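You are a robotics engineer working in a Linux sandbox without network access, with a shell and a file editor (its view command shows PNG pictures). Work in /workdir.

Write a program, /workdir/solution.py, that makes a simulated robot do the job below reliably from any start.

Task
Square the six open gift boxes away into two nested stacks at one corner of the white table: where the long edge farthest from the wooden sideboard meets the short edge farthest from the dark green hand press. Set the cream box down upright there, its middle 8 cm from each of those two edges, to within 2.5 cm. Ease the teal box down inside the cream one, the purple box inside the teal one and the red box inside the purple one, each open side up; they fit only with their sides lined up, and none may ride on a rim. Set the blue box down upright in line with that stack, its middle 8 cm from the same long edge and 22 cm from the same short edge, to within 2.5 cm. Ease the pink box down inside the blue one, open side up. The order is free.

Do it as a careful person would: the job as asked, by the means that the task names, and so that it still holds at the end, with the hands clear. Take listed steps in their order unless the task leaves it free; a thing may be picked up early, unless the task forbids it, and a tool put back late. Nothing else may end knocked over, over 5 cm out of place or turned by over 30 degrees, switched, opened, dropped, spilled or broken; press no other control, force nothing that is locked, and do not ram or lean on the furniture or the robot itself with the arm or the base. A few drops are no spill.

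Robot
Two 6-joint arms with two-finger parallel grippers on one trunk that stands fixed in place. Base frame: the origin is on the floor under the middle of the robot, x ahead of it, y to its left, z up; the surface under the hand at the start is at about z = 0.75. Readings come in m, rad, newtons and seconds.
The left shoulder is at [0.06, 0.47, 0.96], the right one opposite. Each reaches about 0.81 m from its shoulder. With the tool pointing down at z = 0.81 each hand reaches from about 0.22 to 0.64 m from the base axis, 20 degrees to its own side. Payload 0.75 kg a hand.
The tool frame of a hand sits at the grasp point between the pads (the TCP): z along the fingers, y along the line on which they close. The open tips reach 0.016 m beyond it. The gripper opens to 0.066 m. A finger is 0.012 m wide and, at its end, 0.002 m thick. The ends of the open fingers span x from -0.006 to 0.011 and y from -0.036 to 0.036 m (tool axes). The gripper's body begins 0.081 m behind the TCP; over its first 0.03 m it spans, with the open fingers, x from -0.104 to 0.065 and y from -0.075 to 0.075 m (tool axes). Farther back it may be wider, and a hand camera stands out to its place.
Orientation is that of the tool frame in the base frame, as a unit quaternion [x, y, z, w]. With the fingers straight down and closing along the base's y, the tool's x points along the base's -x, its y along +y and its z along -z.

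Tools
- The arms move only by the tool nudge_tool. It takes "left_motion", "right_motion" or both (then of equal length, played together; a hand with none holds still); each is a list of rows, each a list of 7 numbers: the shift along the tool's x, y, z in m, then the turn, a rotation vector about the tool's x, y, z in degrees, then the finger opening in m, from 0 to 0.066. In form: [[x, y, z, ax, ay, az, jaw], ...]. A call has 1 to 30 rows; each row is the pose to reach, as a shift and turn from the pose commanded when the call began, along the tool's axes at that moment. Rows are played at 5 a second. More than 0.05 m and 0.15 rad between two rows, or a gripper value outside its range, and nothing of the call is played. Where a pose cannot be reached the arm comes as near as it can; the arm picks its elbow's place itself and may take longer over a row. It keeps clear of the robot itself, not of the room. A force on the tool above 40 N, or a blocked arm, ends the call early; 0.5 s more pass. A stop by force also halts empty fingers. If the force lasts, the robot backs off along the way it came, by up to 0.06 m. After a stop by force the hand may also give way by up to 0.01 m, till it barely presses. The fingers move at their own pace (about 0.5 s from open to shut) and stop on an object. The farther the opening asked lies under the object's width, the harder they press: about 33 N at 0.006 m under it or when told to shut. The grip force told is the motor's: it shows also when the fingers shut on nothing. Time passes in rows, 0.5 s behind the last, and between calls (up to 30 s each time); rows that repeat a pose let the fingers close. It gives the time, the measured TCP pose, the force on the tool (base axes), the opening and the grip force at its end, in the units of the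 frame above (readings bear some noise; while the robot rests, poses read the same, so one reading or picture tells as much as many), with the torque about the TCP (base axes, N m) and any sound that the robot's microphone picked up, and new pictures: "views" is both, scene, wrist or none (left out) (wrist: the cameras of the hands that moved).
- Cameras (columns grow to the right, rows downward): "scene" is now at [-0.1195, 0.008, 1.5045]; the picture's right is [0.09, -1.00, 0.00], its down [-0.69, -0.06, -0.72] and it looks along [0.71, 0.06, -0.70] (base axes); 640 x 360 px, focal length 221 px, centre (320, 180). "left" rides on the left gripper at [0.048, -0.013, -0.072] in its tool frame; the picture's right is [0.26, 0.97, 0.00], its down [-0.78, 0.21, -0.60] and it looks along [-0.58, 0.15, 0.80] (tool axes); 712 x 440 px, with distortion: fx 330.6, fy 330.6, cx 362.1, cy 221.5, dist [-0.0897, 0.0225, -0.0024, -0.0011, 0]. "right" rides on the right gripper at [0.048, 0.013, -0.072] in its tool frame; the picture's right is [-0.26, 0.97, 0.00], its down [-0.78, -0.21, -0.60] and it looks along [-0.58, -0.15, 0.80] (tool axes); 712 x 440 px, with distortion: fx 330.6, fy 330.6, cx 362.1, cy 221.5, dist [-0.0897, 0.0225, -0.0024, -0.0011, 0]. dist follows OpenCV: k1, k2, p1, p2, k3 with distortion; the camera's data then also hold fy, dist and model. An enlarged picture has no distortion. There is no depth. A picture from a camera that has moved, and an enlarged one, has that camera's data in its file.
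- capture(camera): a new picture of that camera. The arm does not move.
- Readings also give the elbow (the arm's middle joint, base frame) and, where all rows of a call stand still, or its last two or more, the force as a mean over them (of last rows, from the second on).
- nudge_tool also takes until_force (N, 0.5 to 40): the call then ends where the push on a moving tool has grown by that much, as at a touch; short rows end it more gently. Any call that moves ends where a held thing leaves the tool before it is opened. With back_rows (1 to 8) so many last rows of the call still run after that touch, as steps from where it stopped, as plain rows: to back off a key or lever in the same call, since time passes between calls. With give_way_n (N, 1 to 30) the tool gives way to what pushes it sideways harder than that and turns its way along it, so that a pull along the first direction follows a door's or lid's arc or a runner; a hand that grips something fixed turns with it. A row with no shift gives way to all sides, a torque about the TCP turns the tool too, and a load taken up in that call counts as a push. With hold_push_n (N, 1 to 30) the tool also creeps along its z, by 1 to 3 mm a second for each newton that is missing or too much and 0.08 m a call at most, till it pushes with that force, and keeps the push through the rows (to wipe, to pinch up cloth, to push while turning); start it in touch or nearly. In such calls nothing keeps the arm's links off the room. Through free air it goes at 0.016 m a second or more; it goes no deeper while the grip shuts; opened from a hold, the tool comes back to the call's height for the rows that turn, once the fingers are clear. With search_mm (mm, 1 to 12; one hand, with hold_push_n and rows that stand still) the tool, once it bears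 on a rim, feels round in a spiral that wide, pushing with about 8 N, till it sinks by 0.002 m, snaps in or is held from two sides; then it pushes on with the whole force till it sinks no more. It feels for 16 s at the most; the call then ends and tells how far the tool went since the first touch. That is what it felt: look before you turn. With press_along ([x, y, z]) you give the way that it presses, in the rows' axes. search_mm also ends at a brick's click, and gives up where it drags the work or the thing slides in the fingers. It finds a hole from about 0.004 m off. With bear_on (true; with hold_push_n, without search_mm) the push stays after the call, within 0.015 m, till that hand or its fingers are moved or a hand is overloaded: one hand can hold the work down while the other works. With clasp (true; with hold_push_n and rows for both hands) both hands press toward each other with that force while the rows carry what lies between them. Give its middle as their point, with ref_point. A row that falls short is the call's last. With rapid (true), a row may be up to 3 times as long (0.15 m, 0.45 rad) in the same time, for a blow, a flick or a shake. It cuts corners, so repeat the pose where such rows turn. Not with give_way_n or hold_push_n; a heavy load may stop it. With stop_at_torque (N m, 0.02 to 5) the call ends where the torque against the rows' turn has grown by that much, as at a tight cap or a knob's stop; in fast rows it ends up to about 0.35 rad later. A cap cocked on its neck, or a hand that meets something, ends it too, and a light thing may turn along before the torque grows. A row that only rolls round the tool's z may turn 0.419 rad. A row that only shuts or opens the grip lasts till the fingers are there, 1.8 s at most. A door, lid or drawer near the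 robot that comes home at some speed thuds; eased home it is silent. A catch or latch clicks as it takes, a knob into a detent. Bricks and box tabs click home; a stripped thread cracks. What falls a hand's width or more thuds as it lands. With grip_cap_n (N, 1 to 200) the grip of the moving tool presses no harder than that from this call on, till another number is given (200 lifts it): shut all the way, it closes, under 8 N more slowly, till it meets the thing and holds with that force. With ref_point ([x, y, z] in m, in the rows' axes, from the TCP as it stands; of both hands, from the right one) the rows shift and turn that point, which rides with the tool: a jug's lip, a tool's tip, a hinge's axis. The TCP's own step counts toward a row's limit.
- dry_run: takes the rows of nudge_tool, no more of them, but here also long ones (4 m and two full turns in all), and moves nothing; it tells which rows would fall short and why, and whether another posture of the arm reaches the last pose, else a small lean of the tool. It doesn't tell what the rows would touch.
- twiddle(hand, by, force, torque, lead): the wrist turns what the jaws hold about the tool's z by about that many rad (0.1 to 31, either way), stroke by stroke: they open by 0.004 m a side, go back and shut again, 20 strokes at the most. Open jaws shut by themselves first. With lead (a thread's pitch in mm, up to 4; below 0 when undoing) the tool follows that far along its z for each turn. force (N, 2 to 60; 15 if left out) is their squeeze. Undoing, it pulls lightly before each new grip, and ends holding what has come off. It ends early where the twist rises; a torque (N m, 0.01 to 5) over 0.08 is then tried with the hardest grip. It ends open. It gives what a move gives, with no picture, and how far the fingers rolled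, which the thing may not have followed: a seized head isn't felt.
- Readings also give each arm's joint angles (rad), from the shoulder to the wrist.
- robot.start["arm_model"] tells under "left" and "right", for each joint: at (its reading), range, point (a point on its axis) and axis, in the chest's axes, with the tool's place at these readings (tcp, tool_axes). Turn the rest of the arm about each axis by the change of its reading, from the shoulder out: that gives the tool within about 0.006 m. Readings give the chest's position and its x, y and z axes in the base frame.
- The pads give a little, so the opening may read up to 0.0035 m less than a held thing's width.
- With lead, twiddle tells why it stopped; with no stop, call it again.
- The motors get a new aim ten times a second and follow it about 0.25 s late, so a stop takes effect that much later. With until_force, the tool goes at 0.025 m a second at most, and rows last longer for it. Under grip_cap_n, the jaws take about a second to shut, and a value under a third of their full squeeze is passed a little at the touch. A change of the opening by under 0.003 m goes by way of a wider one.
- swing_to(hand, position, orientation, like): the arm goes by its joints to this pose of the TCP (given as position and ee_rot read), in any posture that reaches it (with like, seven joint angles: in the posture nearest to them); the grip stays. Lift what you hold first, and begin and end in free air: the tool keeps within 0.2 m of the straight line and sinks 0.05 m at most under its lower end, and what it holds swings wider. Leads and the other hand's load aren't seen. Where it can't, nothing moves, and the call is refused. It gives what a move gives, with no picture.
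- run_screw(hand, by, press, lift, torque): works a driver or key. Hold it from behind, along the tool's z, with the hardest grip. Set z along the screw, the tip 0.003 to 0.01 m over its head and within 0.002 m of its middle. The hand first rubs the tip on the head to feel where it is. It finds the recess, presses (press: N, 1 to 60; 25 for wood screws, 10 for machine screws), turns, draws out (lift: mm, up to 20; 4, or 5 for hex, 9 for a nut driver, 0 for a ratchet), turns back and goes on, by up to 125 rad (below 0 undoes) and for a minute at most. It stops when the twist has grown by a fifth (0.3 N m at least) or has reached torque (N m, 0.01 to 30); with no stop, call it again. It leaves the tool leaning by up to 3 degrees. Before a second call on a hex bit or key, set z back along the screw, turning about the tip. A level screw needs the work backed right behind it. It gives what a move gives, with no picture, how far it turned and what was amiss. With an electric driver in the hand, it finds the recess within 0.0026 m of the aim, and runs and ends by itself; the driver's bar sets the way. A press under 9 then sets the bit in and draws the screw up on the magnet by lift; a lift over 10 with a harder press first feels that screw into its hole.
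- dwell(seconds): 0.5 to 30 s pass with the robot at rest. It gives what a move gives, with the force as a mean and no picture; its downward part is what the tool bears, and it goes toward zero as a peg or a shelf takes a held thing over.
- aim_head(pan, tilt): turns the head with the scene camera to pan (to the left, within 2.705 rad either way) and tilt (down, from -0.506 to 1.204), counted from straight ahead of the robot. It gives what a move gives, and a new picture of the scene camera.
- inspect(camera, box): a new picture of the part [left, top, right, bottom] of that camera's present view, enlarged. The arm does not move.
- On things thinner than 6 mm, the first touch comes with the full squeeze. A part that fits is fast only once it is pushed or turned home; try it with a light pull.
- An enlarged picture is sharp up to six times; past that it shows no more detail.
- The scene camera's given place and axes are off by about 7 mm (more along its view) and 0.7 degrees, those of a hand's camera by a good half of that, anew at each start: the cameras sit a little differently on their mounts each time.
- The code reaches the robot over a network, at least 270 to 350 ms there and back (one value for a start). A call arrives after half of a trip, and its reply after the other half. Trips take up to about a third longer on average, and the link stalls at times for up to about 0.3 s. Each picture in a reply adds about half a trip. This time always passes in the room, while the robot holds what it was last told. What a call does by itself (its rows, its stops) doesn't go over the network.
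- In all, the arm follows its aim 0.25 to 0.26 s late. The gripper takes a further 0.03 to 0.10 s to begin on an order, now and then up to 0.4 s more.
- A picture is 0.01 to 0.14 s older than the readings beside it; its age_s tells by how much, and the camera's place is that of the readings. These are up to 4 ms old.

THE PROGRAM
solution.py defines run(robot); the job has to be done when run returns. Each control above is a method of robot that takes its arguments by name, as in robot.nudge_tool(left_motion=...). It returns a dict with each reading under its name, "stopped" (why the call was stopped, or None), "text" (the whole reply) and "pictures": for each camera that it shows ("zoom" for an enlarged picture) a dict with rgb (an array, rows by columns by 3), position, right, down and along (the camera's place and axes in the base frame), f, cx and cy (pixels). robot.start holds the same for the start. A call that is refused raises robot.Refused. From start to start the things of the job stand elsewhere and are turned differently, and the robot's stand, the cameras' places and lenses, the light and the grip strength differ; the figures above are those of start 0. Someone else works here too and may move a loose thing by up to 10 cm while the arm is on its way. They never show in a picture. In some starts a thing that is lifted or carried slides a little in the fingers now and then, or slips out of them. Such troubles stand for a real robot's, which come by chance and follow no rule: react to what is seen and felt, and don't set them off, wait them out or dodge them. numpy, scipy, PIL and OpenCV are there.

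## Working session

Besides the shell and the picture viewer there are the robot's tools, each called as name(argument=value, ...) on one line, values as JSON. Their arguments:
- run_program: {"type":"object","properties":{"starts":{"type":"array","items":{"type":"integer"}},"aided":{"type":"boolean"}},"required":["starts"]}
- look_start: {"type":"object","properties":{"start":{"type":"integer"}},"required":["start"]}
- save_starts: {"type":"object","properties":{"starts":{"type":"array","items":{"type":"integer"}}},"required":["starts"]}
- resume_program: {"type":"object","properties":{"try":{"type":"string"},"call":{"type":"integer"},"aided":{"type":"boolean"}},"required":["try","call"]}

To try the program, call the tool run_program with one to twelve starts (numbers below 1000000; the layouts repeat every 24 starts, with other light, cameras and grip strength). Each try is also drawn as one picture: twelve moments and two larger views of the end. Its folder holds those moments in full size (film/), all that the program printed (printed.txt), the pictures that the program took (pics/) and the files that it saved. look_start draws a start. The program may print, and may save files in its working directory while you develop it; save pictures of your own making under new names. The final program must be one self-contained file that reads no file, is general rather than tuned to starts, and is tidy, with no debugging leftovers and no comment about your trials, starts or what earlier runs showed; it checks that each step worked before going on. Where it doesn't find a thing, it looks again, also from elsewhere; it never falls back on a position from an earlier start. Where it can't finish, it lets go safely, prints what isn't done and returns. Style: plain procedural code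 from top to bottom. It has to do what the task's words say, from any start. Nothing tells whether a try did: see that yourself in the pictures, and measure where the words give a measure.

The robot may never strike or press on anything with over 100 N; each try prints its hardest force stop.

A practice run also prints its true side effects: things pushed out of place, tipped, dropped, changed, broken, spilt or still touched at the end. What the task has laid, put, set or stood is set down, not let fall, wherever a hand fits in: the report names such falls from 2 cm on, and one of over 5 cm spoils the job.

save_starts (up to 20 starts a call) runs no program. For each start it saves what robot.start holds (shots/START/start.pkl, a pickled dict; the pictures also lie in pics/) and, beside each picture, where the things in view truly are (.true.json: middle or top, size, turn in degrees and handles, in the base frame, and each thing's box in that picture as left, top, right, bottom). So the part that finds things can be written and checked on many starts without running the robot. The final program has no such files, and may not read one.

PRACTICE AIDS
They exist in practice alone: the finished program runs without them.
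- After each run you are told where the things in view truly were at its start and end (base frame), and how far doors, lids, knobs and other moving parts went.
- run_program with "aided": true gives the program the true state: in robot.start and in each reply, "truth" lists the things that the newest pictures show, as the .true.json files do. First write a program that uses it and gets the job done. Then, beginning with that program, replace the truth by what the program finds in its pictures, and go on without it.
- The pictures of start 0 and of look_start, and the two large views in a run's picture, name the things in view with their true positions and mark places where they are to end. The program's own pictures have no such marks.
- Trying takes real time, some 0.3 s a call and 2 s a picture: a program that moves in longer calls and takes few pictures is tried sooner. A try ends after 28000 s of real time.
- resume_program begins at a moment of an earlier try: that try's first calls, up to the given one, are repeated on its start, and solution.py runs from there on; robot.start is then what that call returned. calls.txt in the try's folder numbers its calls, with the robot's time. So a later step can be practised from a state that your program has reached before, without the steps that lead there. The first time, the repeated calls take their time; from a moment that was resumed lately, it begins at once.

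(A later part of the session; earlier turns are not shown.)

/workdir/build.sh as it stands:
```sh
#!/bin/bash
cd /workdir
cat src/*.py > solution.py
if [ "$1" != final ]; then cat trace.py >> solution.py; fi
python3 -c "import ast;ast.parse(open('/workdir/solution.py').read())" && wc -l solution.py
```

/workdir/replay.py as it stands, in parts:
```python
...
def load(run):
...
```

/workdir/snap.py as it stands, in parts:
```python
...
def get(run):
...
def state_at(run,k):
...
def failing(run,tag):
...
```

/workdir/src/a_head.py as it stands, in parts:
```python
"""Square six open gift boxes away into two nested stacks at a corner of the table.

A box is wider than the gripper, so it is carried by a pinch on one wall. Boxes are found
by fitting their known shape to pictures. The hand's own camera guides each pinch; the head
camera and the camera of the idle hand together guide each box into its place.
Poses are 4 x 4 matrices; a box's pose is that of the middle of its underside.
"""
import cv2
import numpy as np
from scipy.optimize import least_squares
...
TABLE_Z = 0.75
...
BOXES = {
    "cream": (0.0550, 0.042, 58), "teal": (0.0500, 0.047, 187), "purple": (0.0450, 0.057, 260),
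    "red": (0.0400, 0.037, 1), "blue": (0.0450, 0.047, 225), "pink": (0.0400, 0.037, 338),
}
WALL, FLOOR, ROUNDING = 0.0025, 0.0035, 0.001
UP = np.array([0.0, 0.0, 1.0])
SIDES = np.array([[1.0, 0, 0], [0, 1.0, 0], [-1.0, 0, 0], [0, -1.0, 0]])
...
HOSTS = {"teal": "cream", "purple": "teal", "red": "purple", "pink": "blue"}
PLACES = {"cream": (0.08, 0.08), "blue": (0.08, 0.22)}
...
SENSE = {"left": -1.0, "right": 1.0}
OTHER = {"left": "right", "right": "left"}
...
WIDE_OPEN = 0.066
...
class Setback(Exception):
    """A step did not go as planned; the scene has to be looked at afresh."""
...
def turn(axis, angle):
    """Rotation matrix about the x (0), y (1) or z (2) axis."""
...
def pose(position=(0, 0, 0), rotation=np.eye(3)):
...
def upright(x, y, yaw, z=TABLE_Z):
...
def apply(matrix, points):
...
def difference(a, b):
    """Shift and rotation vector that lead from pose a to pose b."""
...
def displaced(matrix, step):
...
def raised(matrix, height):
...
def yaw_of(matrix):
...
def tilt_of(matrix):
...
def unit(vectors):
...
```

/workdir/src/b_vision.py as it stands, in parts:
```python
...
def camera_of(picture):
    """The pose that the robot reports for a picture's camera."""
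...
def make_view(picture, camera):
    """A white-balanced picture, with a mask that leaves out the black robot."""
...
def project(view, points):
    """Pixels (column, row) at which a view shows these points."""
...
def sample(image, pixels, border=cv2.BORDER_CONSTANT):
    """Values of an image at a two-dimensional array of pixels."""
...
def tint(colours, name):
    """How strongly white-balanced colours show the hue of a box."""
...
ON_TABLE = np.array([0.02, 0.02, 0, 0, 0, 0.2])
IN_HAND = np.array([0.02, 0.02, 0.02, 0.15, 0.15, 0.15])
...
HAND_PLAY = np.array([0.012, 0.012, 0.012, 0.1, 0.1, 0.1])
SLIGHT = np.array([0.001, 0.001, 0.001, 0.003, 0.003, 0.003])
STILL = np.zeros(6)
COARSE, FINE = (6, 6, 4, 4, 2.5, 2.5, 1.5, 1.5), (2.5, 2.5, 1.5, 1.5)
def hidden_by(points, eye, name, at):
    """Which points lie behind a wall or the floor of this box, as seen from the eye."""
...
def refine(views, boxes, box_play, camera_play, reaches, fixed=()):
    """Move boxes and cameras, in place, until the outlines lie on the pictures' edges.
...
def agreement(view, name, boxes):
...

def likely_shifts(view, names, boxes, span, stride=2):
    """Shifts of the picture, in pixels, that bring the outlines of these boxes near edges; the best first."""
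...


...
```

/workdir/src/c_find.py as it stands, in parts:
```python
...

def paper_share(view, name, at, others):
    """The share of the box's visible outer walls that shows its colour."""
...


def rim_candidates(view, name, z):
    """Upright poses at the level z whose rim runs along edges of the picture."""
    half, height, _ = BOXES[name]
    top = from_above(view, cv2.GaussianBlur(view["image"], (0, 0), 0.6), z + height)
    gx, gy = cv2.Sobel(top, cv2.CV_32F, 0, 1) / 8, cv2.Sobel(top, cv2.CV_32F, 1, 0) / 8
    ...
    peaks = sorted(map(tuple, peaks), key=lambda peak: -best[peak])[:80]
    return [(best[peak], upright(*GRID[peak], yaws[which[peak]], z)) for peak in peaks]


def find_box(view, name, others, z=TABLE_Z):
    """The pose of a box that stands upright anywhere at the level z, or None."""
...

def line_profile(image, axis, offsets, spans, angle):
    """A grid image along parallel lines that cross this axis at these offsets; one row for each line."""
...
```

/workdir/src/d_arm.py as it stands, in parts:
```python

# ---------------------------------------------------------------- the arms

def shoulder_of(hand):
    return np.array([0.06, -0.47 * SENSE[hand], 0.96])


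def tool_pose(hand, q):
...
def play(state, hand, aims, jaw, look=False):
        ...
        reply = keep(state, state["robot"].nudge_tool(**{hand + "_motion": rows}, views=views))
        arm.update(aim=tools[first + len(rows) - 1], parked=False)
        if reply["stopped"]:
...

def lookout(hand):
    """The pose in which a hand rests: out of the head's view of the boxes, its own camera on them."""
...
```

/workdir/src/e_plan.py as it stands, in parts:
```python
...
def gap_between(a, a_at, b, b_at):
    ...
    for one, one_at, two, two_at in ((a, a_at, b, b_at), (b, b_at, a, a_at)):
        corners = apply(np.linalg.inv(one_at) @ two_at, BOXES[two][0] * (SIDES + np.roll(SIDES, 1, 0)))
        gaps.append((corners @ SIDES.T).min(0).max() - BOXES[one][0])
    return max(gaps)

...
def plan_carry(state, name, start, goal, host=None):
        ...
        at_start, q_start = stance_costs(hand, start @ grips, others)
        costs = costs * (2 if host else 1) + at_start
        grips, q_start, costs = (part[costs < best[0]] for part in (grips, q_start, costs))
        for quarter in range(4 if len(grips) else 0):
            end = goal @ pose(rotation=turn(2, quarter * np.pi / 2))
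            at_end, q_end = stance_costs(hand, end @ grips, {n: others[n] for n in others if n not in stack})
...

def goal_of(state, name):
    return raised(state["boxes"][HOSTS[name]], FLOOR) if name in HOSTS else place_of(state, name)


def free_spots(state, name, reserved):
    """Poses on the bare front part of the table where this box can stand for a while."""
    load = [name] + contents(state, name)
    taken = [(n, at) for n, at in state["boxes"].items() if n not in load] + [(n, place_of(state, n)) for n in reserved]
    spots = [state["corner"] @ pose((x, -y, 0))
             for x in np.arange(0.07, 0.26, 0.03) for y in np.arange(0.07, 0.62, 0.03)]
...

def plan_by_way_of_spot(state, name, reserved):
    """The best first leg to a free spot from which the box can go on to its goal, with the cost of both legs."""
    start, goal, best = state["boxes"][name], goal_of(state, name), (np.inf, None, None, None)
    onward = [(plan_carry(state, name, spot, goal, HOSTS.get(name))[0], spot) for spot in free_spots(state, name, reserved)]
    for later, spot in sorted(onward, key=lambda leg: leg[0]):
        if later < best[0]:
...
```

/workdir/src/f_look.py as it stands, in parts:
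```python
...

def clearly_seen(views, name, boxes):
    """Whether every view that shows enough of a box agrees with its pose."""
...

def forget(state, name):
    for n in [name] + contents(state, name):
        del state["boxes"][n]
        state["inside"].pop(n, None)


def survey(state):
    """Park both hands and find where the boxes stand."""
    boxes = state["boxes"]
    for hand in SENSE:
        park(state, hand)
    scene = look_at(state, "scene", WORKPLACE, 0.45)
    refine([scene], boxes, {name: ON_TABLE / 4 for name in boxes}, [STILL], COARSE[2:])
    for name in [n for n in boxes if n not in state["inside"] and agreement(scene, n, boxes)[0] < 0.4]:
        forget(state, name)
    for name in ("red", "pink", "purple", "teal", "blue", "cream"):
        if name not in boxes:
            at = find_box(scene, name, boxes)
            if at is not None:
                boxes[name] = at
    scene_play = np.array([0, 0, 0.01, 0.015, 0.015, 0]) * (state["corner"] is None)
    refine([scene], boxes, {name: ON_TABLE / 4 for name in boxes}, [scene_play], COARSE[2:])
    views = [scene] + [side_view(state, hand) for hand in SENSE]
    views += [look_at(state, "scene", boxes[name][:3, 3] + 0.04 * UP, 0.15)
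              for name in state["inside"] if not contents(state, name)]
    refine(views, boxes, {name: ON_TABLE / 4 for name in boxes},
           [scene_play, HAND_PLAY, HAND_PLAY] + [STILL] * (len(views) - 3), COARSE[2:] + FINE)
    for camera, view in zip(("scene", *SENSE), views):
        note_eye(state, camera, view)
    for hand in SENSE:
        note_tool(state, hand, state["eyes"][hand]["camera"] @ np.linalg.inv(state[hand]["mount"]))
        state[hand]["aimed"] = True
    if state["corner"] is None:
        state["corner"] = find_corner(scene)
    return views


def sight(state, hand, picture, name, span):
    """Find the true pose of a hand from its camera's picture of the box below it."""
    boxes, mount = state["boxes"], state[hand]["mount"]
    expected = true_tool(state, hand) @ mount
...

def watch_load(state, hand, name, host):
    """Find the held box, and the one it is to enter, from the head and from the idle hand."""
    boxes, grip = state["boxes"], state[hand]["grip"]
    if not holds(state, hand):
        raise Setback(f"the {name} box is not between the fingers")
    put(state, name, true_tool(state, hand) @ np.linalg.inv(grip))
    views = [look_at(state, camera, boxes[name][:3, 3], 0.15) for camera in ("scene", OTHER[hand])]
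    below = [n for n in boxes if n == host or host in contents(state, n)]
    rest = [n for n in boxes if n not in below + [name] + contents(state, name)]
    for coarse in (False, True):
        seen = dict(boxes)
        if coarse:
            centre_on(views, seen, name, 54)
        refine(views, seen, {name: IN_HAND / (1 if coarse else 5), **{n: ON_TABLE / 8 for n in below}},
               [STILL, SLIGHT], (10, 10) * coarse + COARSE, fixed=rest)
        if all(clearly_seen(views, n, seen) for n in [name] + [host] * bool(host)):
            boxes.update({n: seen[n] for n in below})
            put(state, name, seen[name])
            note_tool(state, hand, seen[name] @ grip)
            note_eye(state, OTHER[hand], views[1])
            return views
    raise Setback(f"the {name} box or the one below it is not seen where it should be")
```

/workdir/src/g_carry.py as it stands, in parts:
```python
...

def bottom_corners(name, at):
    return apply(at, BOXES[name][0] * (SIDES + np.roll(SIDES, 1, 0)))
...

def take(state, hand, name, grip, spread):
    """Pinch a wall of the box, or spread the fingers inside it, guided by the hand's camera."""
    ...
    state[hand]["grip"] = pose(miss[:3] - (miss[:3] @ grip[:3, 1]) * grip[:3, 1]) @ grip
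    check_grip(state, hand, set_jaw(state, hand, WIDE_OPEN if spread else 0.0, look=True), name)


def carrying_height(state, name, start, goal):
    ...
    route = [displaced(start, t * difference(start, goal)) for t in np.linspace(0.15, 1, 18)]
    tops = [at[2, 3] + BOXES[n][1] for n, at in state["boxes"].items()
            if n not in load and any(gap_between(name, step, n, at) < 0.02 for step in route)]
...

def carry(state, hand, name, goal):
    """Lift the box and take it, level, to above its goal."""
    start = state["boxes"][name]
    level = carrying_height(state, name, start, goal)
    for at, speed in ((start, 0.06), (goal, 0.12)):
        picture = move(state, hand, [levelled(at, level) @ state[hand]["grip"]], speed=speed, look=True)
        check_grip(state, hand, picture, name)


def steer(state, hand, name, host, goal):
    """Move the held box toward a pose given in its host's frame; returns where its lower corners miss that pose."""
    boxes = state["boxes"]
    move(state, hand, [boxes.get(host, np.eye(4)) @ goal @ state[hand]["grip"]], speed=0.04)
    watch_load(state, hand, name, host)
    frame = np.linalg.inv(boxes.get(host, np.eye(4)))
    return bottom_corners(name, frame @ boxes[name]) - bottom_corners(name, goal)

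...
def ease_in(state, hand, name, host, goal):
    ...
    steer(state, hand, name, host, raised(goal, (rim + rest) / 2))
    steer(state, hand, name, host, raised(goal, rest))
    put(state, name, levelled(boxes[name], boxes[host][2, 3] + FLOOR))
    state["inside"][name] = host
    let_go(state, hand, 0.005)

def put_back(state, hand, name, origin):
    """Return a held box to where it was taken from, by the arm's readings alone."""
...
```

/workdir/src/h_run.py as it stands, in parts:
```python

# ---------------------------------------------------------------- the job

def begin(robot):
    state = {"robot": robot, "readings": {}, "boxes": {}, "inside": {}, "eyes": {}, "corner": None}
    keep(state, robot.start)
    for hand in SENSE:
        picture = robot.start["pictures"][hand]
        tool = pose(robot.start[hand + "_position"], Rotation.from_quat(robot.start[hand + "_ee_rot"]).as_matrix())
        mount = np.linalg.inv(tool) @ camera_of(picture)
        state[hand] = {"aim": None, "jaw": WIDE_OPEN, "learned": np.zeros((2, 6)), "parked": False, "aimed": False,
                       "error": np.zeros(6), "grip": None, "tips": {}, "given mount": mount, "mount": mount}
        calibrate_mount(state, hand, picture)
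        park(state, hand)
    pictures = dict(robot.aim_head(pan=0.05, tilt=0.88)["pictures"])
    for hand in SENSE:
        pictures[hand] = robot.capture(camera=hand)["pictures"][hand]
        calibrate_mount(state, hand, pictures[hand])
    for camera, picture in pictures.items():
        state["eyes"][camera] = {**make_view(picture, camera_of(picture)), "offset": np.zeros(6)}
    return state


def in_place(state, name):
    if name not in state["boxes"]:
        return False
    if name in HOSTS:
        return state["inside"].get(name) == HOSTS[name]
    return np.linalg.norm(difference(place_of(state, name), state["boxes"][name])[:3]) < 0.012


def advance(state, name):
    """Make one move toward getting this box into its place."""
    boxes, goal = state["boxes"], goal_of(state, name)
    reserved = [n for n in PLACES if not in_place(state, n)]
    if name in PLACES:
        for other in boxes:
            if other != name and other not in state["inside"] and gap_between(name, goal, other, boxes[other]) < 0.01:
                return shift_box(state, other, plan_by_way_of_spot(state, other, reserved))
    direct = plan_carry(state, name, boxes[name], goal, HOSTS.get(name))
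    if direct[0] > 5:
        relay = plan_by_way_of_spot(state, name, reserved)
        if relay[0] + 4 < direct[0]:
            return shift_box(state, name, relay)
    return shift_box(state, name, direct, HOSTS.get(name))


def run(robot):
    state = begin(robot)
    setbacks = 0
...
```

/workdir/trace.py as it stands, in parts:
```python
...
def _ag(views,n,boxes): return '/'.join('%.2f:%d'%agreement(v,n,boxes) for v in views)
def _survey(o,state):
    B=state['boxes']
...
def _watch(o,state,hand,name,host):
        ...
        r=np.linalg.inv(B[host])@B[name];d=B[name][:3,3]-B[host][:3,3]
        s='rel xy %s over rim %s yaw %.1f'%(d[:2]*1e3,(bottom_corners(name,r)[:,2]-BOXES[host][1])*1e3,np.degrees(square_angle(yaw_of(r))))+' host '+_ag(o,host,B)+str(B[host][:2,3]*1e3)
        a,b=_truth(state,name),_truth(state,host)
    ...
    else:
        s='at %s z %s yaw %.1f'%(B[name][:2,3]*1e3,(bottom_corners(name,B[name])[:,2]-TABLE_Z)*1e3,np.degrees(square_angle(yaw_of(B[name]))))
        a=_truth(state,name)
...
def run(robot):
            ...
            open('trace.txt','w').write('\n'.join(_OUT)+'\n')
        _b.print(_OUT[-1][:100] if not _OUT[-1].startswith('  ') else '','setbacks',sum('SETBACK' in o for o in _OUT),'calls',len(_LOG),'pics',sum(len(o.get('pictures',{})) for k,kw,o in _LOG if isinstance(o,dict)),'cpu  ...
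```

View /workdir/v/a.png

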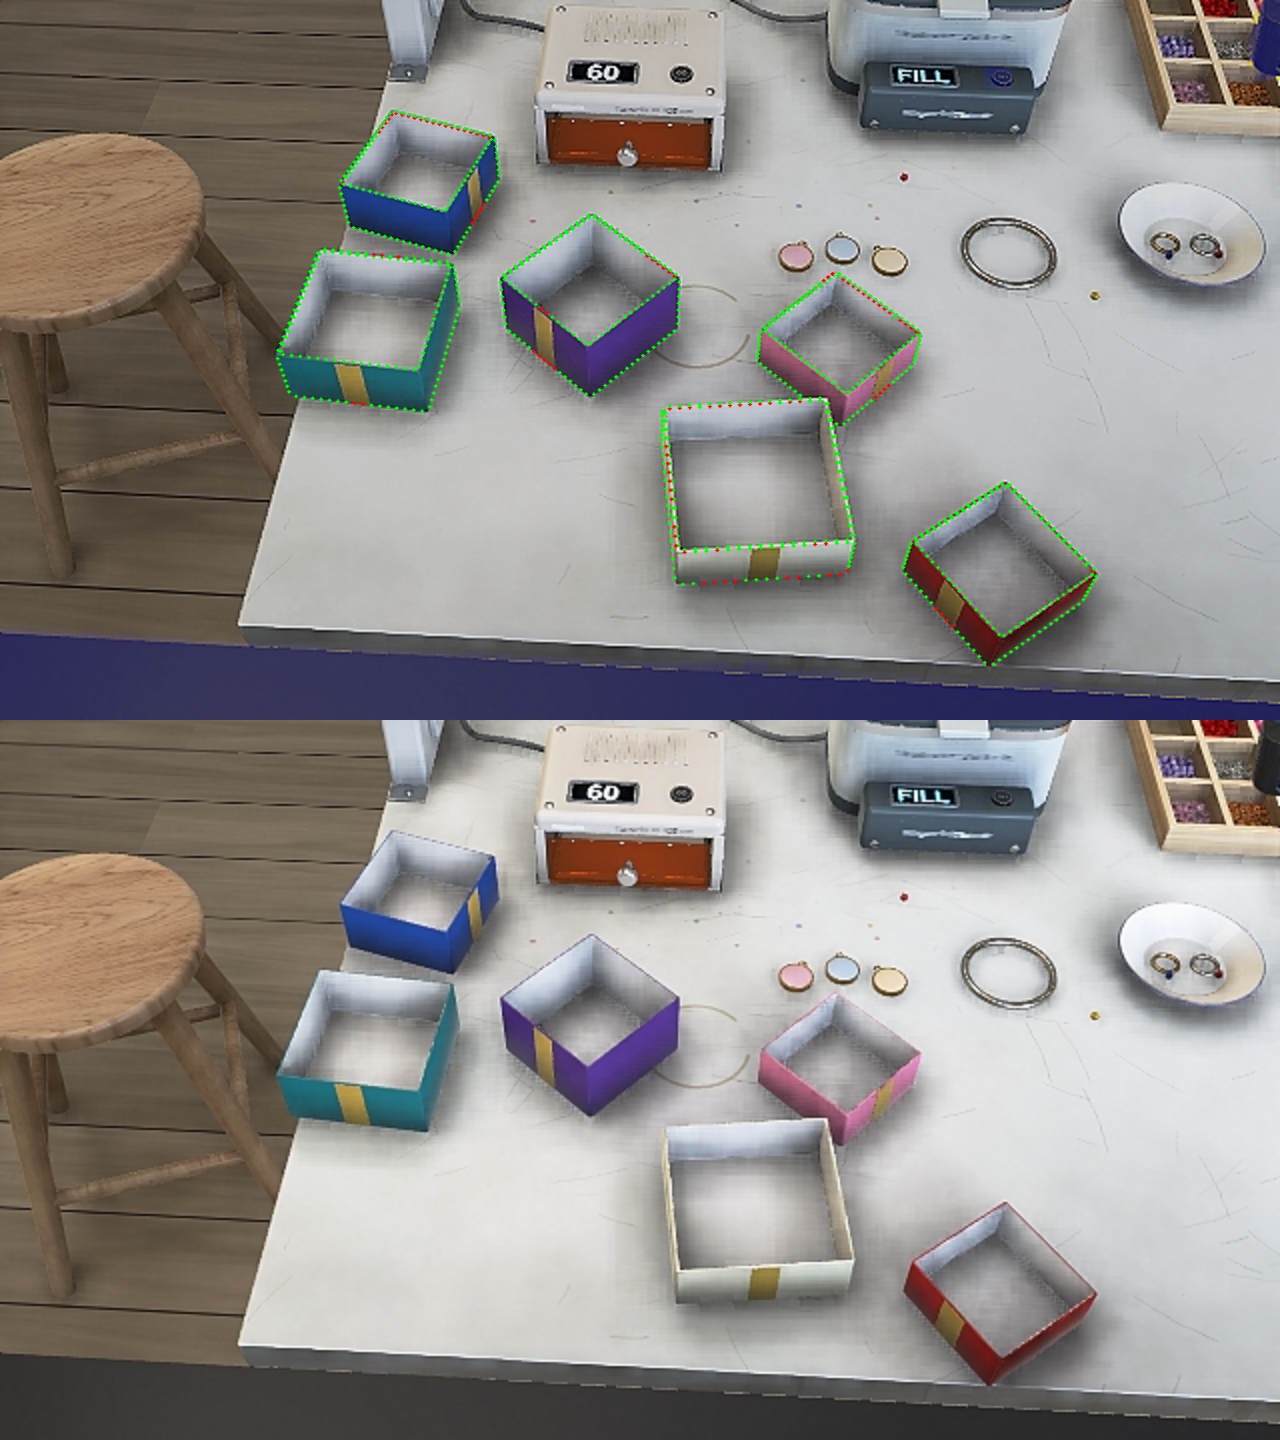

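```bash
cd /workdir && cp -r src src_v1 && python3 - <<'EOF'
p='src/a_head.py';s=open(p).read()
a=s.index('"""');b=s.index('import cv2')
s='''"""Square six open gift boxes away into two nested stacks at a corner of the table.

A box is wider than the gripper, so it is carried by a pinch on one wall or, if it has to sink
below its host's rim, by fingers spread inside it. Boxes are found by fitting their known shape
to pictures. The hand's own camera guides each grip; the head camera and the camera of the idle
hand together guide each box into its place. The whole table is looked over again after every move.
Poses are 4 x 4 matrices; a box's pose is that of the middle of its underside.
"""
'''+s[b:]
s+='''
def corners_of(name, at):
    """The four lower corners of a box, then the four upper ones."""
    lower = BOXES[name][0] * (SIDES + np.roll(SIDES, 1, 0))
    return apply(at, np.vstack([lower, lower + BOXES[name][1] * UP]))


def levelled(at, z):
    return upright(*at[:2, 3], yaw_of(at), z)

'''
open(p,'w').write(s)

p='src/b_vision.py';s=open(p).read()
s=s.replace('''def likely_shifts(''','''def support(views, names, boxes):
    """The share of these boxes' visible outlines that lies on edges, in the two views that agree best."""
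    shares = []
    for view in views:
        share, count = np.array([agreement(view, name, boxes) for name in names]).T
        if count.sum() >= 12:
            shares.append(share @ count / count.sum())
    return np.mean(sorted(shares)[-2:]) if shares else 0.0


def likely_shifts(''')
open(p,'w').write(s)

p='src/c_find.py';s=open(p).read()
a=s.index('def paper_share(');b=s.index('def rim_candidates(')
s=s[:a]+'''def paper_like(colours, name):
    """How much white-balanced colours look like the paper of a box, from 0 to 1."""
    grey = colours.mean(-1)
    strength = tint(colours, name) / (grey + 0.05)
    if name == "cream":
        return (np.ptp(colours, axis=-1) < 0.4 * grey) * (0.6 * (strength > -0.01) + 0.4 * (strength > 0.02))
    if name in ("red", "pink"):
        return 1.0 * ((strength > 0.12) & ((colours[..., 1] < 0.4 * colours[..., 0]) == (name == "red")))
    return 1.0 * (strength > 0.15)


def paper_share(view, name, at, others):
    """The share of the box's visible outer walls that shows its colour."""
    half, height, _ = BOXES[name]
    eye = view["camera"][:3, 3]
    facing = SIDES @ unit(apply(np.linalg.inv(at), eye))
    points = apply(at, np.array([half * (SIDES[k] + s * SIDES[(k + 1) % 4]) + z * height * UP
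                                 for k in range(4) if facing[k] > min(0.2, 0.9 * facing.max())
                                 for s in (-0.8, -0.55, -0.3, 0.3, 0.55, 0.8) for z in (0.3, 0.55, 0.8)]))
    pixels = project(view, points)[None]
    seen = sample(view["free"], pixels)[0] > 0.99
    for other, other_at in others.items():
        if other != name:
            seen &= ~hidden_by(points, eye, other, other_at)
    return paper_like(sample(view["image"], pixels)[0][seen], name).sum() / max(seen.sum(), 6)


'''+s[b:]
s=s.replace('''def rim_candidates(view, name, z):
    """Upright poses at the level z whose rim runs along edges of the picture."""''','''def rim_candidates(view, name):
    """Upright poses on the table whose rim runs along edges of the picture, each with a score."""''')
s=s.replace("0.6), z + height)","0.6), TABLE_Z + height)").replace("yaws[which[peak]], z))","yaws[which[peak]]))")
a=s.index('def find_box(');b=s.index('def line_profile(')
s=s[:a]+'''def find_upright(view, name, others):
    """The pose of a box that stands upright anywhere on the table, or None."""
    ranked = sorted(((score * paper_share(view, name, at, others), at) for score, at in rim_candidates(view, name)),
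                    key=lambda candidate: -candidate[0])
    best_quality, best = 0.3, None
    for score, at in ranked[:5]:
        if score > 0.03:
            boxes = {**others, name: at}
            refine([view], boxes, {name: ON_TABLE}, [STILL], COARSE[2:])
            share, count = agreement(view, name, boxes)
            quality = share * min(count / 60, 1) * paper_share(view, name, boxes[name], others)
            if quality > best_quality:
                best_quality, best = quality, boxes[name]
    return best


def colour_gain(view, name, others):
    """A map that is 1 on the box's colour, 0 where the robot or another box may hide it, and -1 elsewhere."""
    gain = -view["free"]
    for other, at in others.items():
        cv2.fillConvexPoly(gain, cv2.convexHull(project(view, corners_of(other, at)).astype(np.int32)), 0)
    gain[paper_like(cv2.blur(view["image"], (3, 3)), name) > 0.9] = 1
    return cv2.GaussianBlur(gain, (0, 0), 1.5)


def colour_cover(views, gains, name, middles, attitudes):
    """For many poses of a box's middle, how much of its colour the outer faces cover in all the views."""
    half, height, _ = BOXES[name]
    spread = np.linspace(-0.85, 0.85, 6)
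    faces = [(half * (out + s * along) + z * height * UP, out, height / 18)
             for out, along in zip(SIDES, np.roll(SIDES, 1, 0)) for s in spread for z in (-0.36, 0, 0.36)]
    faces += [(np.array([half * s, half * t, z * height / 2]), z * UP, half / 18)
              for s in spread for t in spread for z in (-1, 1)]
    points, normals, areas = (np.array(part) for part in zip(*faces))
    opening, rotations = normals[:, 2] > 0, np.swapaxes(attitudes.as_matrix(), 1, 2)
    points, normals = points @ rotations + middles[:, None], normals @ rotations
    cover = -2 * np.maximum(TABLE_Z - points[..., 2].min(1), 0)
    for view, gain in zip(views, gains):
        facing = np.maximum((normals * unit(view["camera"][:3, 3] - points)).sum(2), 0)
        seen = sample(gain, project(view, points))
        cover += (facing * np.where(opening, -np.maximum(seen, 0), seen)) @ areas
    return cover


def tumbled_candidates(views, name, others):
    """Poses in any attitude, on the table or on other boxes, that cover the box's colour best."""
    gains, random = [colour_gain(view, name, others) for view in views], np.random.default_rng(0)
    middles = random.uniform([*GRID[0, 0], TABLE_Z + 0.02], [*GRID[-1, -1], TABLE_Z + 0.12], (30000, 3))
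    nearness = sum(sample(cv2.GaussianBlur(np.maximum(gain, 0), (0, 0), 15), project(view, middles[None]))[0] ** 0.5
                   for view, gain in zip(views, gains))
    middles = np.repeat(middles[np.argsort(-nearness)[:150]], 20, 0)
    attitudes = Rotation.from_quat(random.normal(size=(len(middles), 4)))
    cover = colour_cover(views, gains, name, middles, attitudes)
    for count, stride in [(600, 0.015)] * 12 + [(200, 0.007)] * 25 + [(60, 0.003)] * 40:
        best = np.argsort(-cover)[:count]
        middles, attitudes, cover = middles[best], attitudes[best], cover[best]
        steps = random.normal(size=(count, 6)) * stride * random.uniform(0.2, 1, (count, 1))
        tried = middles + steps[:, :3], Rotation.from_rotvec(steps[:, 3:] / 0.04) * attitudes
        tried_cover = colour_cover(views, gains, name, *tried)
        better = (tried_cover > cover)[:, None]
        middles, cover = np.where(better, tried[0], middles), np.maximum(cover, tried_cover)
        attitudes = Rotation.from_quat(np.where(better, tried[1].as_quat(), attitudes.as_quat()))
    return [pose(middles[k], attitudes[k].as_matrix()) @ pose(-BOXES[name][1] / 2 * UP)
            for k in np.argsort(-cover)[:45:3]]


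def find_anyhow(views, name, others):
    """The pose of a box that several views agree on, however it lies, or None."""
    guesses = [find_upright(view, name, others) for view in views[:3]] + tumbled_candidates(views, name, others)
    best_share, best = 0.5, None
    for guess in (guess for guess in guesses if guess is not None):
        boxes = {**others, name: guess}
        refine(views, boxes, {name: IN_HAND}, [STILL] * len(views), (10, 10) + COARSE)
        share = support(views, [name], boxes)
        if share > best_share and max(paper_share(view, name, boxes[name], others) for view in views) > 0.5:
            best_share, best = share, boxes[name]
    return best


'''+s[b:]
open(p,'w').write(s)

p='src/d_arm.py';s=open(p).read()
a=s.index('def lookout(')
s=s[:a]+'''def lookout(hand, number):
    """One of the poses in which a hand rests: out of the head's view of the boxes, its own camera on them."""
    x, aside, z, heading = LOOKOUTS[number % len(LOOKOUTS)]
    return pose((x, 0.09 - SENSE[hand] * aside, z), turn(2, SENSE[hand] * np.radians(heading)) @ turn(1, np.radians(163)))


def park(state, hand):
    """Lift the empty hand clear and take it to its lookout."""
    arm, goal = state[hand], lookout(hand, state["lookout"])
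    if arm["parked at"] == state["lookout"]:
        return
    now = true_tool(state, hand)
    if now[2, 3] < 0.93:
        move(state, hand, [raised(now, 0.94 - now[2, 3])], touching=True)
    travel(state, hand, displaced(goal, arm["error"]), jaw=WIDE_OPEN, touching=True)
    # A swing ends at an absolute aim, from which the relative rows are reckoned again.
    keep(state, state["robot"].swing_to(hand=hand, position=goal[:3, 3].tolist(),
                                        orientation=Rotation.from_matrix(goal[:3, :3]).as_quat().tolist(),
                                        like=np.insert(joints_for(hand, goal), 2, 0).tolist()))
    arm.update({"aim": goal, "parked at": state["lookout"], "aimed": False})
'''
s=s.replace('''arm.update(aim=tools[first + len(rows) - 1], parked=False)''','''arm.update({"aim": tools[first + len(rows) - 1], "parked at": None})''')
s=s.replace('''# ---------------------------------------------------------------- the arms
''','''# ---------------------------------------------------------------- the arms

# Where the idle hands look from: ahead, to their own side, height, and heading in degrees.
LOOKOUTS = [(0.31, 0.39, 1.03, 86), (0.42, 0.37, 1.07, 100), (0.33, 0.36, 1.10, 72)]

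''')
open(p,'w').write(s)
EOF
python3 - <<'EOF'
import sys;sys.path.insert(0,'/workdir')
from dev import *
for n in range(3):
    for h in SENSE: print(n,h,lookout(h,n)[:3,3],joints_for(h,lookout(h,n)),stretch_of(joints_for(h,lookout(h,n))))
import pickle
s=pickle.load(open(glob.glob('/workdir/shots/*/start.pkl')[0],'rb'))
print([j['range'] for j in s['arm_model']['left']['joints']] if 'joints' in s['arm_model']['left'] else s['arm_model']['left'].keys())
import replay
L=replay.load('013_start12');print(L[14][2].keys())
EOF
```

```text
0 left [0.31 0.48 1.03] [-0.27 -0.33  2.04  0.29  1.49 -1.8 ] 0.3650272917556319
0 right [ 0.31 -0.3   1.03] [ 0.43 -0.28  2.    0.27  1.29 -1.13] 0.37560210171490155
1 left [0.42 0.46 1.07] [-0.13  0.05  1.51  0.28  1.67 -1.86] 0.4794207733698739
1 right [ 0.42 -0.28  1.07] [ 0.34  0.11  1.42  0.29  1.55 -1.4 ] 0.49512061158559006
2 left [0.33 0.45 1.1 ] [-0.14 -0.34  1.82  0.29  1.61 -1.38] 0.4174790276886186
2 right [ 0.33 -0.27  1.1 ] [ 0.52 -0.22  1.71  0.2   1.43 -0.74] 0.44033885154566393
dict_keys(['at', 'range', 'point', 'axis', 'slides', 'tcp', 'tool_axes'])
dict_keys(['stopped', 'text', '2.32 times; it has an f, cx and cy of its own', 'truth', 'pictures'])
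```

```bash
cd /workdir && python3 - <<'EOF'
p='src/e_plan.py';s=open(p).read()
s=s.replace('''        corners = apply(np.linalg.inv(one_at) @ two_at, BOXES[two][0] * (SIDES + np.roll(SIDES, 1, 0)))
        gaps.append((corners @ SIDES.T).min(0).max() - BOXES[one][0])
''','''        back = np.linalg.inv(levelled(one_at, 0))
        own, corners = (corners_of(n, back @ at) @ SIDES.T for n, at in ((one, one_at), (two, two_at)))
        gaps.append((corners.min(0) - own.max(0)).max())
''')
s=s.replace('''        costs = costs * (2 if host else 1) + at_start
''','''        costs = costs * (2 if host else 1) + at_start
        for failed in state[hand]["failed"][name]:
            costs += 1.5 * ((start[:3, :3] @ grips[:, :3, :3] * failed[:3, :3]).sum((1, 2)) > 2.7)
''')
s=s.replace('''    onward = [(plan_carry(state, name, spot, goal, HOSTS.get(name))[0], spot) for spot in free_spots(state, name, reserved)]
''','''    onward = [(min(plan_carry(state, name, spot, goal, host)[0], 50), spot) for spot in free_spots(state, name)]
''')
s=s.replace('''def plan_by_way_of_spot(state, name, reserved):''','''def plan_by_way_of_spot(state, name):''')
s=s.replace('''    start, goal, best = state["boxes"][name], goal_of(state, name), (np.inf, None, None, None)
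''','''    start, goal, host = state["boxes"][name], goal_of(state, name), HOSTS.get(name)
    best = (np.inf, None, None, None)
''')
s=s.replace('''def goal_of(state, name):
    return raised(state["boxes"][HOSTS[name]], FLOOR) if name in HOSTS else place_of(state, name)


def free_spots(state, name, reserved):
''','''def in_place(state, name):
    """Whether a box is seen to be where the task wants it, and so are the boxes round it."""
    if name not in state["boxes"] or state["corner"] is None:
        return False
    if name in HOSTS:
        return name in state["inside"] and in_place(state, HOSTS[name])
    miss = np.linalg.norm(difference(place_of(state, name), state["boxes"][name])[:3])
    return not askew(state, name) and miss < (0.018 if contents(state, name) else 0.01)


def askew(state, name):
    """Whether a box stands neither on the table nor in its host."""
    at = state["boxes"][name]
    return name not in state["inside"] and (tilt_of(at) > 0.01 or abs(at[2, 3] - TABLE_Z) > 0.001)


def goal_of(state, name):
    """Where a box is to go; for one whose host is not yet in place, where that will be."""
    if name not in HOSTS:
        return place_of(state, name)
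    host = HOSTS[name]
    return raised(state["boxes"][host] if in_place(state, host) else goal_of(state, host), FLOOR)


def free_spots(state, name):
''')
s=s.replace('''    taken = [(n, at) for n, at in state["boxes"].items() if n not in load] + [(n, place_of(state, n)) for n in reserved]
''','''    taken = [(n, at) for n, at in state["boxes"].items() if n not in load] + [(n, place_of(state, n)) for n in PLACES]
''')
open(p,'w').write(s)

p='src/f_look.py';s=open(p).read()
a=s.index('def clearly_seen(');b=s.index('def sight(')
s=s[:a]+'''def forget(state, name):
    for n in [name] + contents(state, name):
        state["boxes"].pop(n, None)
        state["inside"].pop(n, None)


def settle(state, name, reach):
    """Take a nearly level box to stand in its host, if it is within this reach of that, or on the table."""
    boxes, host = state["boxes"], HOSTS.get(name)
    at = boxes[name]
    if tilt_of(at) < 0.07:
        if host in boxes and not askew(state, host) and np.linalg.norm(raised(boxes[host], FLOOR)[:3, 3] - at[:3, 3]) < reach:
            boxes[name], state["inside"][name] = levelled(at, boxes[host][2, 3] + FLOOR), host
        elif abs(at[2, 3] - TABLE_Z) < 0.004:
            boxes[name] = levelled(at, TABLE_Z)


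def side_view(state, hand):
    """A view of all the boxes from a parked hand, its camera's pose fitted to those that are known."""
    if not state[hand]["aimed"]:
        state["eyes"][hand]["camera"] = true_tool(state, hand) @ state[hand]["mount"]
    view = look_at(state, hand, WORKPLACE + (-0.02, 0.05, 0), 0.3)
    if not state[hand]["aimed"]:
        place_camera(view, state["boxes"], {}, 90)
    return view


def find_from_head(state, scene):
    """Check the known boxes against the head's view, and seek the others on the table or else in their hosts."""
    boxes = state["boxes"]
    refine([scene], boxes, {name: ON_TABLE / 4 for name in boxes}, [STILL], COARSE[2:])
    for name in [n for n in boxes if n not in state["inside"] and agreement(scene, n, boxes)[0] < 0.4]:
        forget(state, name)
    for name in sorted(set(BOXES) - set(boxes), key=BOXES.get):
        at = find_upright(scene, name, boxes)
        if at is not None:
            boxes[name] = at
    for name, host in HOSTS.items():
        if name in boxes or (host in boxes and not askew(state, host)):
            boxes.setdefault(name, boxes.get(host))
            settle(state, name, 0.016)


def survey(state, half_width):
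    """Park both hands and find where the boxes stand, from the head and from both hands."""
    boxes, inside = state["boxes"], state["inside"]
    for hand in SENSE:
        park(state, hand)
    scene = look_at(state, "scene", WORKPLACE, half_width)
    find_from_head(state, scene)
    # The first look at the boxes also shows how the head's camera truly stands to the table.
    scene_play = np.array([0, 0, 0.01, 0.015, 0.015, 0]) * (state["corner"] is None)
    refine([scene], boxes, {name: ON_TABLE / 4 for name in boxes}, [scene_play], COARSE[2:])
    views = [scene] + [side_view(state, hand) for hand in SENSE]
    refine(views, boxes, {name: ON_TABLE / 4 for name in boxes}, [scene_play, HAND_PLAY, HAND_PLAY], COARSE[2:] + FINE)
    for camera, view in zip(("scene", *SENSE), views):
        note_eye(state, camera, view)
    for hand in SENSE:
        note_tool(state, hand, state["eyes"][hand]["camera"] @ np.linalg.inv(state[hand]["mount"]))
        state[hand]["aimed"] = True
    views += [look_at(state, "scene", boxes[name][:3, 3] + 0.04 * UP, 0.15) for name in boxes
              if not contents(state, name) and (name in inside or support(views, [name], boxes) < 0.7)]
    refine(views, boxes, {name: ON_TABLE / 8 for name in boxes}, [STILL] * len(views), FINE)
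    for name in [n for n in BOXES if n in boxes]:
        offset = boxes[name][:2, 3] - boxes[inside[name]][:2, 3] if name in inside else 0
        if name in boxes and (support(views, [name], boxes) < 0.55 or np.linalg.norm(offset) > 0.0055):
            forget(state, name)
    for name in [n for n in BOXES if n not in boxes]:
        at = find_anyhow(views, name, boxes)
        if at is not None:
            boxes[name] = at
            settle(state, name, 0.006)
    for view in views[:3]:
        if state["corner"] is None:
            state["corner"] = find_corner(view)
    return views


def look_over(state):
    """Survey the table; while a box or the corner is missing, do so again from elsewhere and more widely."""
    for attempt in range(len(LOOKOUTS)):
        state["lookout"] += attempt > 0
        survey(state, 0.45 + 0.1 * attempt)
        if len(state["boxes"]) == len(BOXES) and state["corner"] is not None:
            return


'''+s[b:]
a=s.index('def watch_load(')
s=s[:a]+'''def watch_load(state, hand, name, host):
    """Find the held box, and the stack it is to enter, from the head and from the idle hand."""
    boxes, grip, fits = state["boxes"], state[hand]["grip"], []
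    if not holds(state, hand):
        raise Setback(f"the {name} box is not between the fingers")
    put(state, name, true_tool(state, hand) @ np.linalg.inv(grip))
    given = [look_at(state, camera, boxes[name][:3, 3], 0.15) for camera in ("scene", OTHER[hand])]
    below = [n for n in boxes if n == host or host in contents(state, n)]
    rest = [n for n in boxes if n not in below + [name] + contents(state, name)]
    for coarse in (False, True):
        seen, views = dict(boxes), [dict(view) for view in given]
        if coarse:
            centre_on(views, seen, name, 54)
        refine(views, seen, {name: IN_HAND / (2 if coarse else 4), **{n: ON_TABLE / 8 for n in below}},
               [STILL, SLIGHT], (10, 10) * coarse + COARSE, rest)
        fits.append((support(views, [name], seen) - 0.05 * coarse, seen, views))
        if fits[0][0] > 0.72:
            break
    share, seen, views = max(fits, key=lambda fit: fit[0])
    if share < 0.45:
        raise Setback(f"the {name} box is not seen in the hand")
    if below and support(views, below, seen) < 0.45:
        raise Setback(f"the {host} box is not where it was")
    boxes.update({n: seen[n] for n in below})
    put(state, name, seen[name])
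    note_tool(state, hand, seen[name] @ grip)
    note_eye(state, OTHER[hand], views[1])
    return views
'''
open(p,'w').write(s)

p='src/g_carry.py';s=open(p).read()
a=s.index('def bottom_corners(');b=s.index('def take(')
s=s[:a]+s[b:]
s=s.replace('''return bottom_corners(name, frame @ boxes[name]) - bottom_corners(name, goal)''','''return (corners_of(name, frame @ boxes[name]) - corners_of(name, goal))[:4]''')
s=s.replace('''    check_grip(state, hand, set_jaw(state, hand, WIDE_OPEN if spread else 0.0, look=True), name)
''','''    picture = set_jaw(state, hand, WIDE_OPEN if spread else 0.0, look=True)
    if not spread and state["readings"][hand + "_width"] > wall_of(state, name) + 0.002:
        let_go(state, hand, 0.014)
        raise Setback(f"the fingers caught more than the wall of the {name} box")
    check_grip(state, hand, picture, name)
''')
s=s.replace('''    tops = [at[2, 3] + BOXES[n][1] for n, at in state["boxes"].items()''','''    tops = [corners_of(n, at)[:, 2].max() for n, at in state["boxes"].items()''')
a=s.index('def carry(');b=s.index('def steer(')
s=s[:a]+'''def carry(state, hand, name, goal):
    """Lift the box straight up, level it, and take it to above its goal."""
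    start = state["boxes"][name]
    level = carrying_height(state, name, start, goal)
    stages = [(levelled(start, level), 0.06), (levelled(goal, level), 0.12)]
    if askew(state, name):
        lifted = raised(start, max(level - corners_of(name, start)[:, 2].min(), 0.01))
        stages = [(lifted, 0.05), (levelled(lifted, max(lifted[2, 3] * (tilt_of(start) < 0.8), level)), 0.06), stages[1]]
    for at, speed in stages:
        check_grip(state, hand, move(state, hand, [at @ state[hand]["grip"]], speed=speed, look=True), name)


'''+s[b:]
s=s.replace('''    steer(state, hand, name, host, raised(goal, rest))
    put(state, name, levelled(boxes[name], boxes[host][2, 3] + FLOOR))
''','''    move(state, hand, [boxes[host] @ raised(goal, rest) @ state[hand]["grip"]], speed=0.04, touching=True)
    put(state, name, boxes[host] @ goal)
''')
a=s.index('def put_back(')
s=s[:a]+'''def put_back(state, hand, name, refuge):
    """Stand a held box on a place that is known to be free, by the arm's readings alone."""
    now = true_tool(state, hand) @ np.linalg.inv(state[hand]["grip"])
    level = max(carrying_height(state, name, now, refuge), now[2, 3])
    move(state, hand, [levelled(at, level) @ state[hand]["grip"] for at in (now, refuge)], speed=0.08)
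    move(state, hand, [refuge @ state[hand]["grip"]], speed=0.04, touching=True)


def shift_box(state, name, plan, host=None):
    """Take a box to the goal of its plan: into the host if there is one, else onto the table."""
    _, hand, grip, goal = plan
    if hand is None:
        raise Setback(f"no hand can take the {name} box")
    origin = state["boxes"][name]
    refuge = goal if askew(state, name) else origin
    try:
        take(state, hand, name, grip, held_from_inside(name, host))
        carry(state, hand, name, goal)
        if host:
            ease_in(state, hand, name, host, goal)
        else:
            set_down(state, hand, name, goal)
    except (Setback, state["robot"].Refused):
        state[hand]["failed"][name].append(origin @ grip)
        try:
            if holds(state, hand):
                put_back(state, hand, name, refuge)
        finally:
            forget(state, name)
            if holds(state, hand):
                let_go(state, hand, 0.014)
            state[hand]["grip"] = None
        raise

'''
open(p,'w').write(s)

open('src/h_run.py','w').write('''
# ---------------------------------------------------------------- the job

MOST_MOVES, MOST_SETBACKS = 45, 8


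def begin(robot):
    """Turn the head to the table and gather what is known of the hands and the cameras."""
    state = {"robot": robot, "readings": {}, "boxes": {}, "inside": {}, "eyes": {}, "corner": None, "lookout": 0}
    keep(state, robot.start)
    for hand in SENSE:
        picture = robot.start["pictures"][hand]
        tool = pose(robot.start[hand + "_position"], Rotation.from_quat(robot.start[hand + "_ee_rot"]).as_matrix())
        mount = np.linalg.inv(tool) @ camera_of(picture)
        state[hand] = {"aim": tool, "jaw": WIDE_OPEN, "grip": None, "parked at": None, "aimed": False,
                       "learned": np.zeros((2, 6)), "error": np.zeros(6), "failed": {name: [] for name in BOXES},
                       "tips": {}, "given mount": mount, "mount": mount}
        calibrate_mount(state, hand, picture)
    pictures = {**robot.start["pictures"], **robot.aim_head(pan=0.05, tilt=0.88)["pictures"]}
    for camera, picture in pictures.items():
        state["eyes"][camera] = {**make_view(picture, camera_of(picture)), "offset": np.zeros(6)}
    return state


def next_box(state, setbacks):
    """The box to see to next: the highest of those that lie askew, else the first whose place is ready."""
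    if state["corner"] is None:
        return None
    boxes = state["boxes"]
    open_ones = [n for n in BOXES if n in boxes and n not in state["inside"] and setbacks[n] < MOST_SETBACKS]
    fallen = sorted((n for n in open_ones if askew(state, n)), key=lambda n: -boxes[n][2, 3])
    ready = [n for n in open_ones if not in_place(state, n) and (n in PLACES or in_place(state, HOSTS[n]))]
    return next(iter(fallen + ready), None)


def advance(state, name):
    """Make one move toward getting this box into its place."""
    boxes, goal, host = state["boxes"], goal_of(state, name), HOSTS.get(name)
    if askew(state, name):
        return shift_box(state, name, plan_by_way_of_spot(state, name))
    for other in boxes if host is None else ():
        if other != name and other not in state["inside"] and gap_between(name, goal, other, boxes[other]) < 0.006:
            return shift_box(state, other, plan_by_way_of_spot(state, other))
    direct = plan_carry(state, name, boxes[name], goal, host)
    if direct[0] > 5:
        relay = plan_by_way_of_spot(state, name)
        if relay[0] + 4 < direct[0]:
            return shift_box(state, name, relay)
    return shift_box(state, name, direct, host)


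def run(robot):
    state, setbacks = begin(robot), dict.fromkeys(BOXES, 0)
    for moves_left in reversed(range(MOST_MOVES)):
        name = None
        try:
            look_over(state)
            name = next_box(state, setbacks)
            if name is None or not moves_left:
                break
            advance(state, name)
            state["lookout"] = 0
        except (Setback, robot.Refused) as setback:
            print("Setback:", setback)
            if name is not None:
                setbacks[name] += 1
                state["lookout"] = setbacks[name] // 3
    for name in BOXES:
        if not in_place(state, name):
            print(f"Not done: the {name} box is", "not in its place." if name in state["boxes"] else "not found.")
''')

p='trace.py';s=open(p).read()
s=s.replace("def _survey(o,state):","def _survey(o,state,hw):").replace("bottom_corners(name,r)","corners_of(name,r)[:4]").replace("bottom_corners(name,B[name])","corners_of(name,B[name])[:4]")
s=s.replace("'SETBACK' in o","'Setback:' in o")
s=s.replace("""_b.print(_OUT[-1][:100] if not _OUT[-1].startswith('  ') else '',""","""_b.print([o[:1500] for o in _OUT if o.startswith(('Not done','Traceback','Setback'))],""")
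open(p,'w').write(s)
EOF
./build.sh; cat > t12.py <<'EOF'
import snap,dev,sys
from snap import *
G=vars(dev);ims=[]
for s in (9,13,14,15,17,18):
    run=f'013_start{s}'
    for k in failing(run,'watch_load'):
        st,args,n=state_at(run,k)
        try:
            v=G['watch_load'](st,*args);print(run,n,args,'ok',[np.round(agreement(x,args[1],st['boxes']),2).tolist() for x in v])
        except Setback as e: print(run,n,args,e)
EOF
python3 t12.py
```

```text
1383 solution.py
013_start9 21 ['left', 'cream', None] ok [[0.8, 56.0], [0.81, 142.0]]
013_start9 53 ['left', 'teal', 'cream'] ok [[1.0, 15.0], [0.7, 76.0]]
013_start9 86 ['left', 'purple', 'teal'] ok [[0.82, 51.0], [0.75, 72.0]]
013_start9 119 ['left', 'red', 'purple'] ok [[0.71, 21.0], [0.25, 8.0]]
013_start9 138 ['left', 'blue', None] ok [[0.91, 57.0], [0.88, 101.0]]
013_start9 158 ['left', 'blue', None] ok [[0.91, 54.0], [0.89, 98.0]]
013_start9 178 ['left', 'blue', None] ok [[0.93, 54.0], [0.91, 97.0]]
013_start9 198 ['left', 'blue', None] ok [[0.91, 54.0], [0.9, 97.0]]
013_start9 218 ['left', 'blue', None] ok [[0.93, 54.0], [0.87, 98.0]]
013_start9 238 ['left', 'blue', None] ok [[0.91, 53.0], [0.9, 97.0]]
013_start13 21 ['left', 'cream', None] ok [[0.85, 82.0], [0.89, 138.0]]
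013_start13 61 ['left', 'teal', 'cream'] ok [[1.0, 51.0], [0.82, 72.0]]
013_start13 82 ['left', 'purple', 'teal'] ok [[0.91, 67.0], [0.85, 85.0]]
013_start13 105 ['left', 'purple', 'teal'] ok [[0.95, 63.0], [0.85, 85.0]]
013_start13 128 ['left', 'purple', 'teal'] ok [[1.0, 51.0], [0.87, 93.0]]
013_start13 151 ['left', 'purple', 'teal'] ok [[0.91, 57.0], [0.84, 96.0]]
013_start13 174 ['left', 'purple', 'teal'] ok [[0.92, 65.0], [0.86, 109.0]]
013_start14 21 ['left', 'cream', None] ok [[0.96, 138.0], [0.9, 103.0]]
013_start14 53 ['left', 'teal', 'cream'] ok [[1.0, 18.0], [0.84, 73.0]]
013_start14 77 ['left', 'purple', 'teal'] ok [[0.76, 67.0], [0.87, 90.0]]
013_start14 103 ['left', 'purple', 'teal'] ok [[0.79, 71.0], [0.87, 92.0]]
013_start14 129 ['left', 'purple', 'teal'] ok [[0.76, 68.0], [0.88, 104.0]]
013_start14 156 ['left', 'purple', 'teal'] ok [[0.77, 71.0], [0.85, 89.0]]
013_start14 182 ['left', 'purple', 'teal'] ok [[0.77, 71.0], [0.84, 92.0]]
013_start14 209 ['left', 'purple', 'teal'] ok [[0.76, 68.0], [0.84, 91.0]]
013_start15 21 ['left', 'cream', None] ok [[0.8, 50.0], [0.81, 104.0]]
013_start15 44 ['left', 'teal', 'cream'] ok [[0.97, 73.0], [0.82, 61.0]]
013_start15 69 ['left', 'teal', 'cream'] ok [[0.97, 73.0], [0.79, 57.0]]
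013_start15 94 ['left', 'teal', 'cream'] ok [[0.98, 82.0], [0.8, 60.0]]
013_start15 119 ['left', 'teal', 'cream'] ok [[1.0, 28.0], [0.8, 79.0]]
013_start15 144 ['left', 'teal', 'cream'] ok [[1.0, 36.0], [0.83, 76.0]]
013_start15 171 ['left', 'teal', 'cream'] ok [[1.0, 25.0], [0.82, 79.0]]
013_start17 21 ['left', 'cream', None] ok [[0.87, 47.0], [0.96, 141.0]]
013_start17 53 ['left', 'teal', 'cream'] ok [[1.0, 14.0], [0.85, 78.0]]
013_start17 86 ['left', 'purple', 'teal'] ok [[1.0, 14.0], [0.85, 81.0]]
013_start17 122 ['left', 'red', 'purple'] ok [[0.79, 14.0], [0.47, 15.0]]
013_start17 158 ['left', 'red', 'purple'] ok [[0.79, 14.0], [0.47, 17.0]]
013_start17 195 ['left', 'red', 'purple'] ok [[0.79, 14.0], [0.5, 20.0]]
013_start17 231 ['left', 'red', 'purple'] ok [[0.79, 14.0], [0.5, 8.0]]
013_start17 266 ['left', 'red', 'purple'] ok [[0.88, 16.0], [0.5, 16.0]]
013_start17 290 ['left', 'blue', None] ok [[0.93, 28.0], [0.99, 108.0]]
013_start17 314 ['right', 'pink', None] ok [[0.76, 75.0], [0.9, 93.0]]
013_start17 347 ['left', 'pink', 'blue'] ok [[0.93, 41.0], [0.64, 28.0]]
013_start18 16 ['left', 'cream', None] ok [[0.38, 134.0], [0.7, 98.0]]
013_start18 35 ['left', 'cream', None] ok [[0.43, 136.0], [0.76, 98.0]]
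013_start18 56 ['left', 'cream', None] ok [[0.67, 138.0], [0.47, 100.0]]
013_start18 75 ['left', 'cream', None] ok [[0.91, 136.0], [0.52, 85.0]]
013_start18 94 ['left', 'cream', None] ok [[0.45, 136.0], [0.71, 98.0]]
013_start18 113 ['left', 'cream', None] ok [[0.4, 134.0], [0.75, 97.0]]
```

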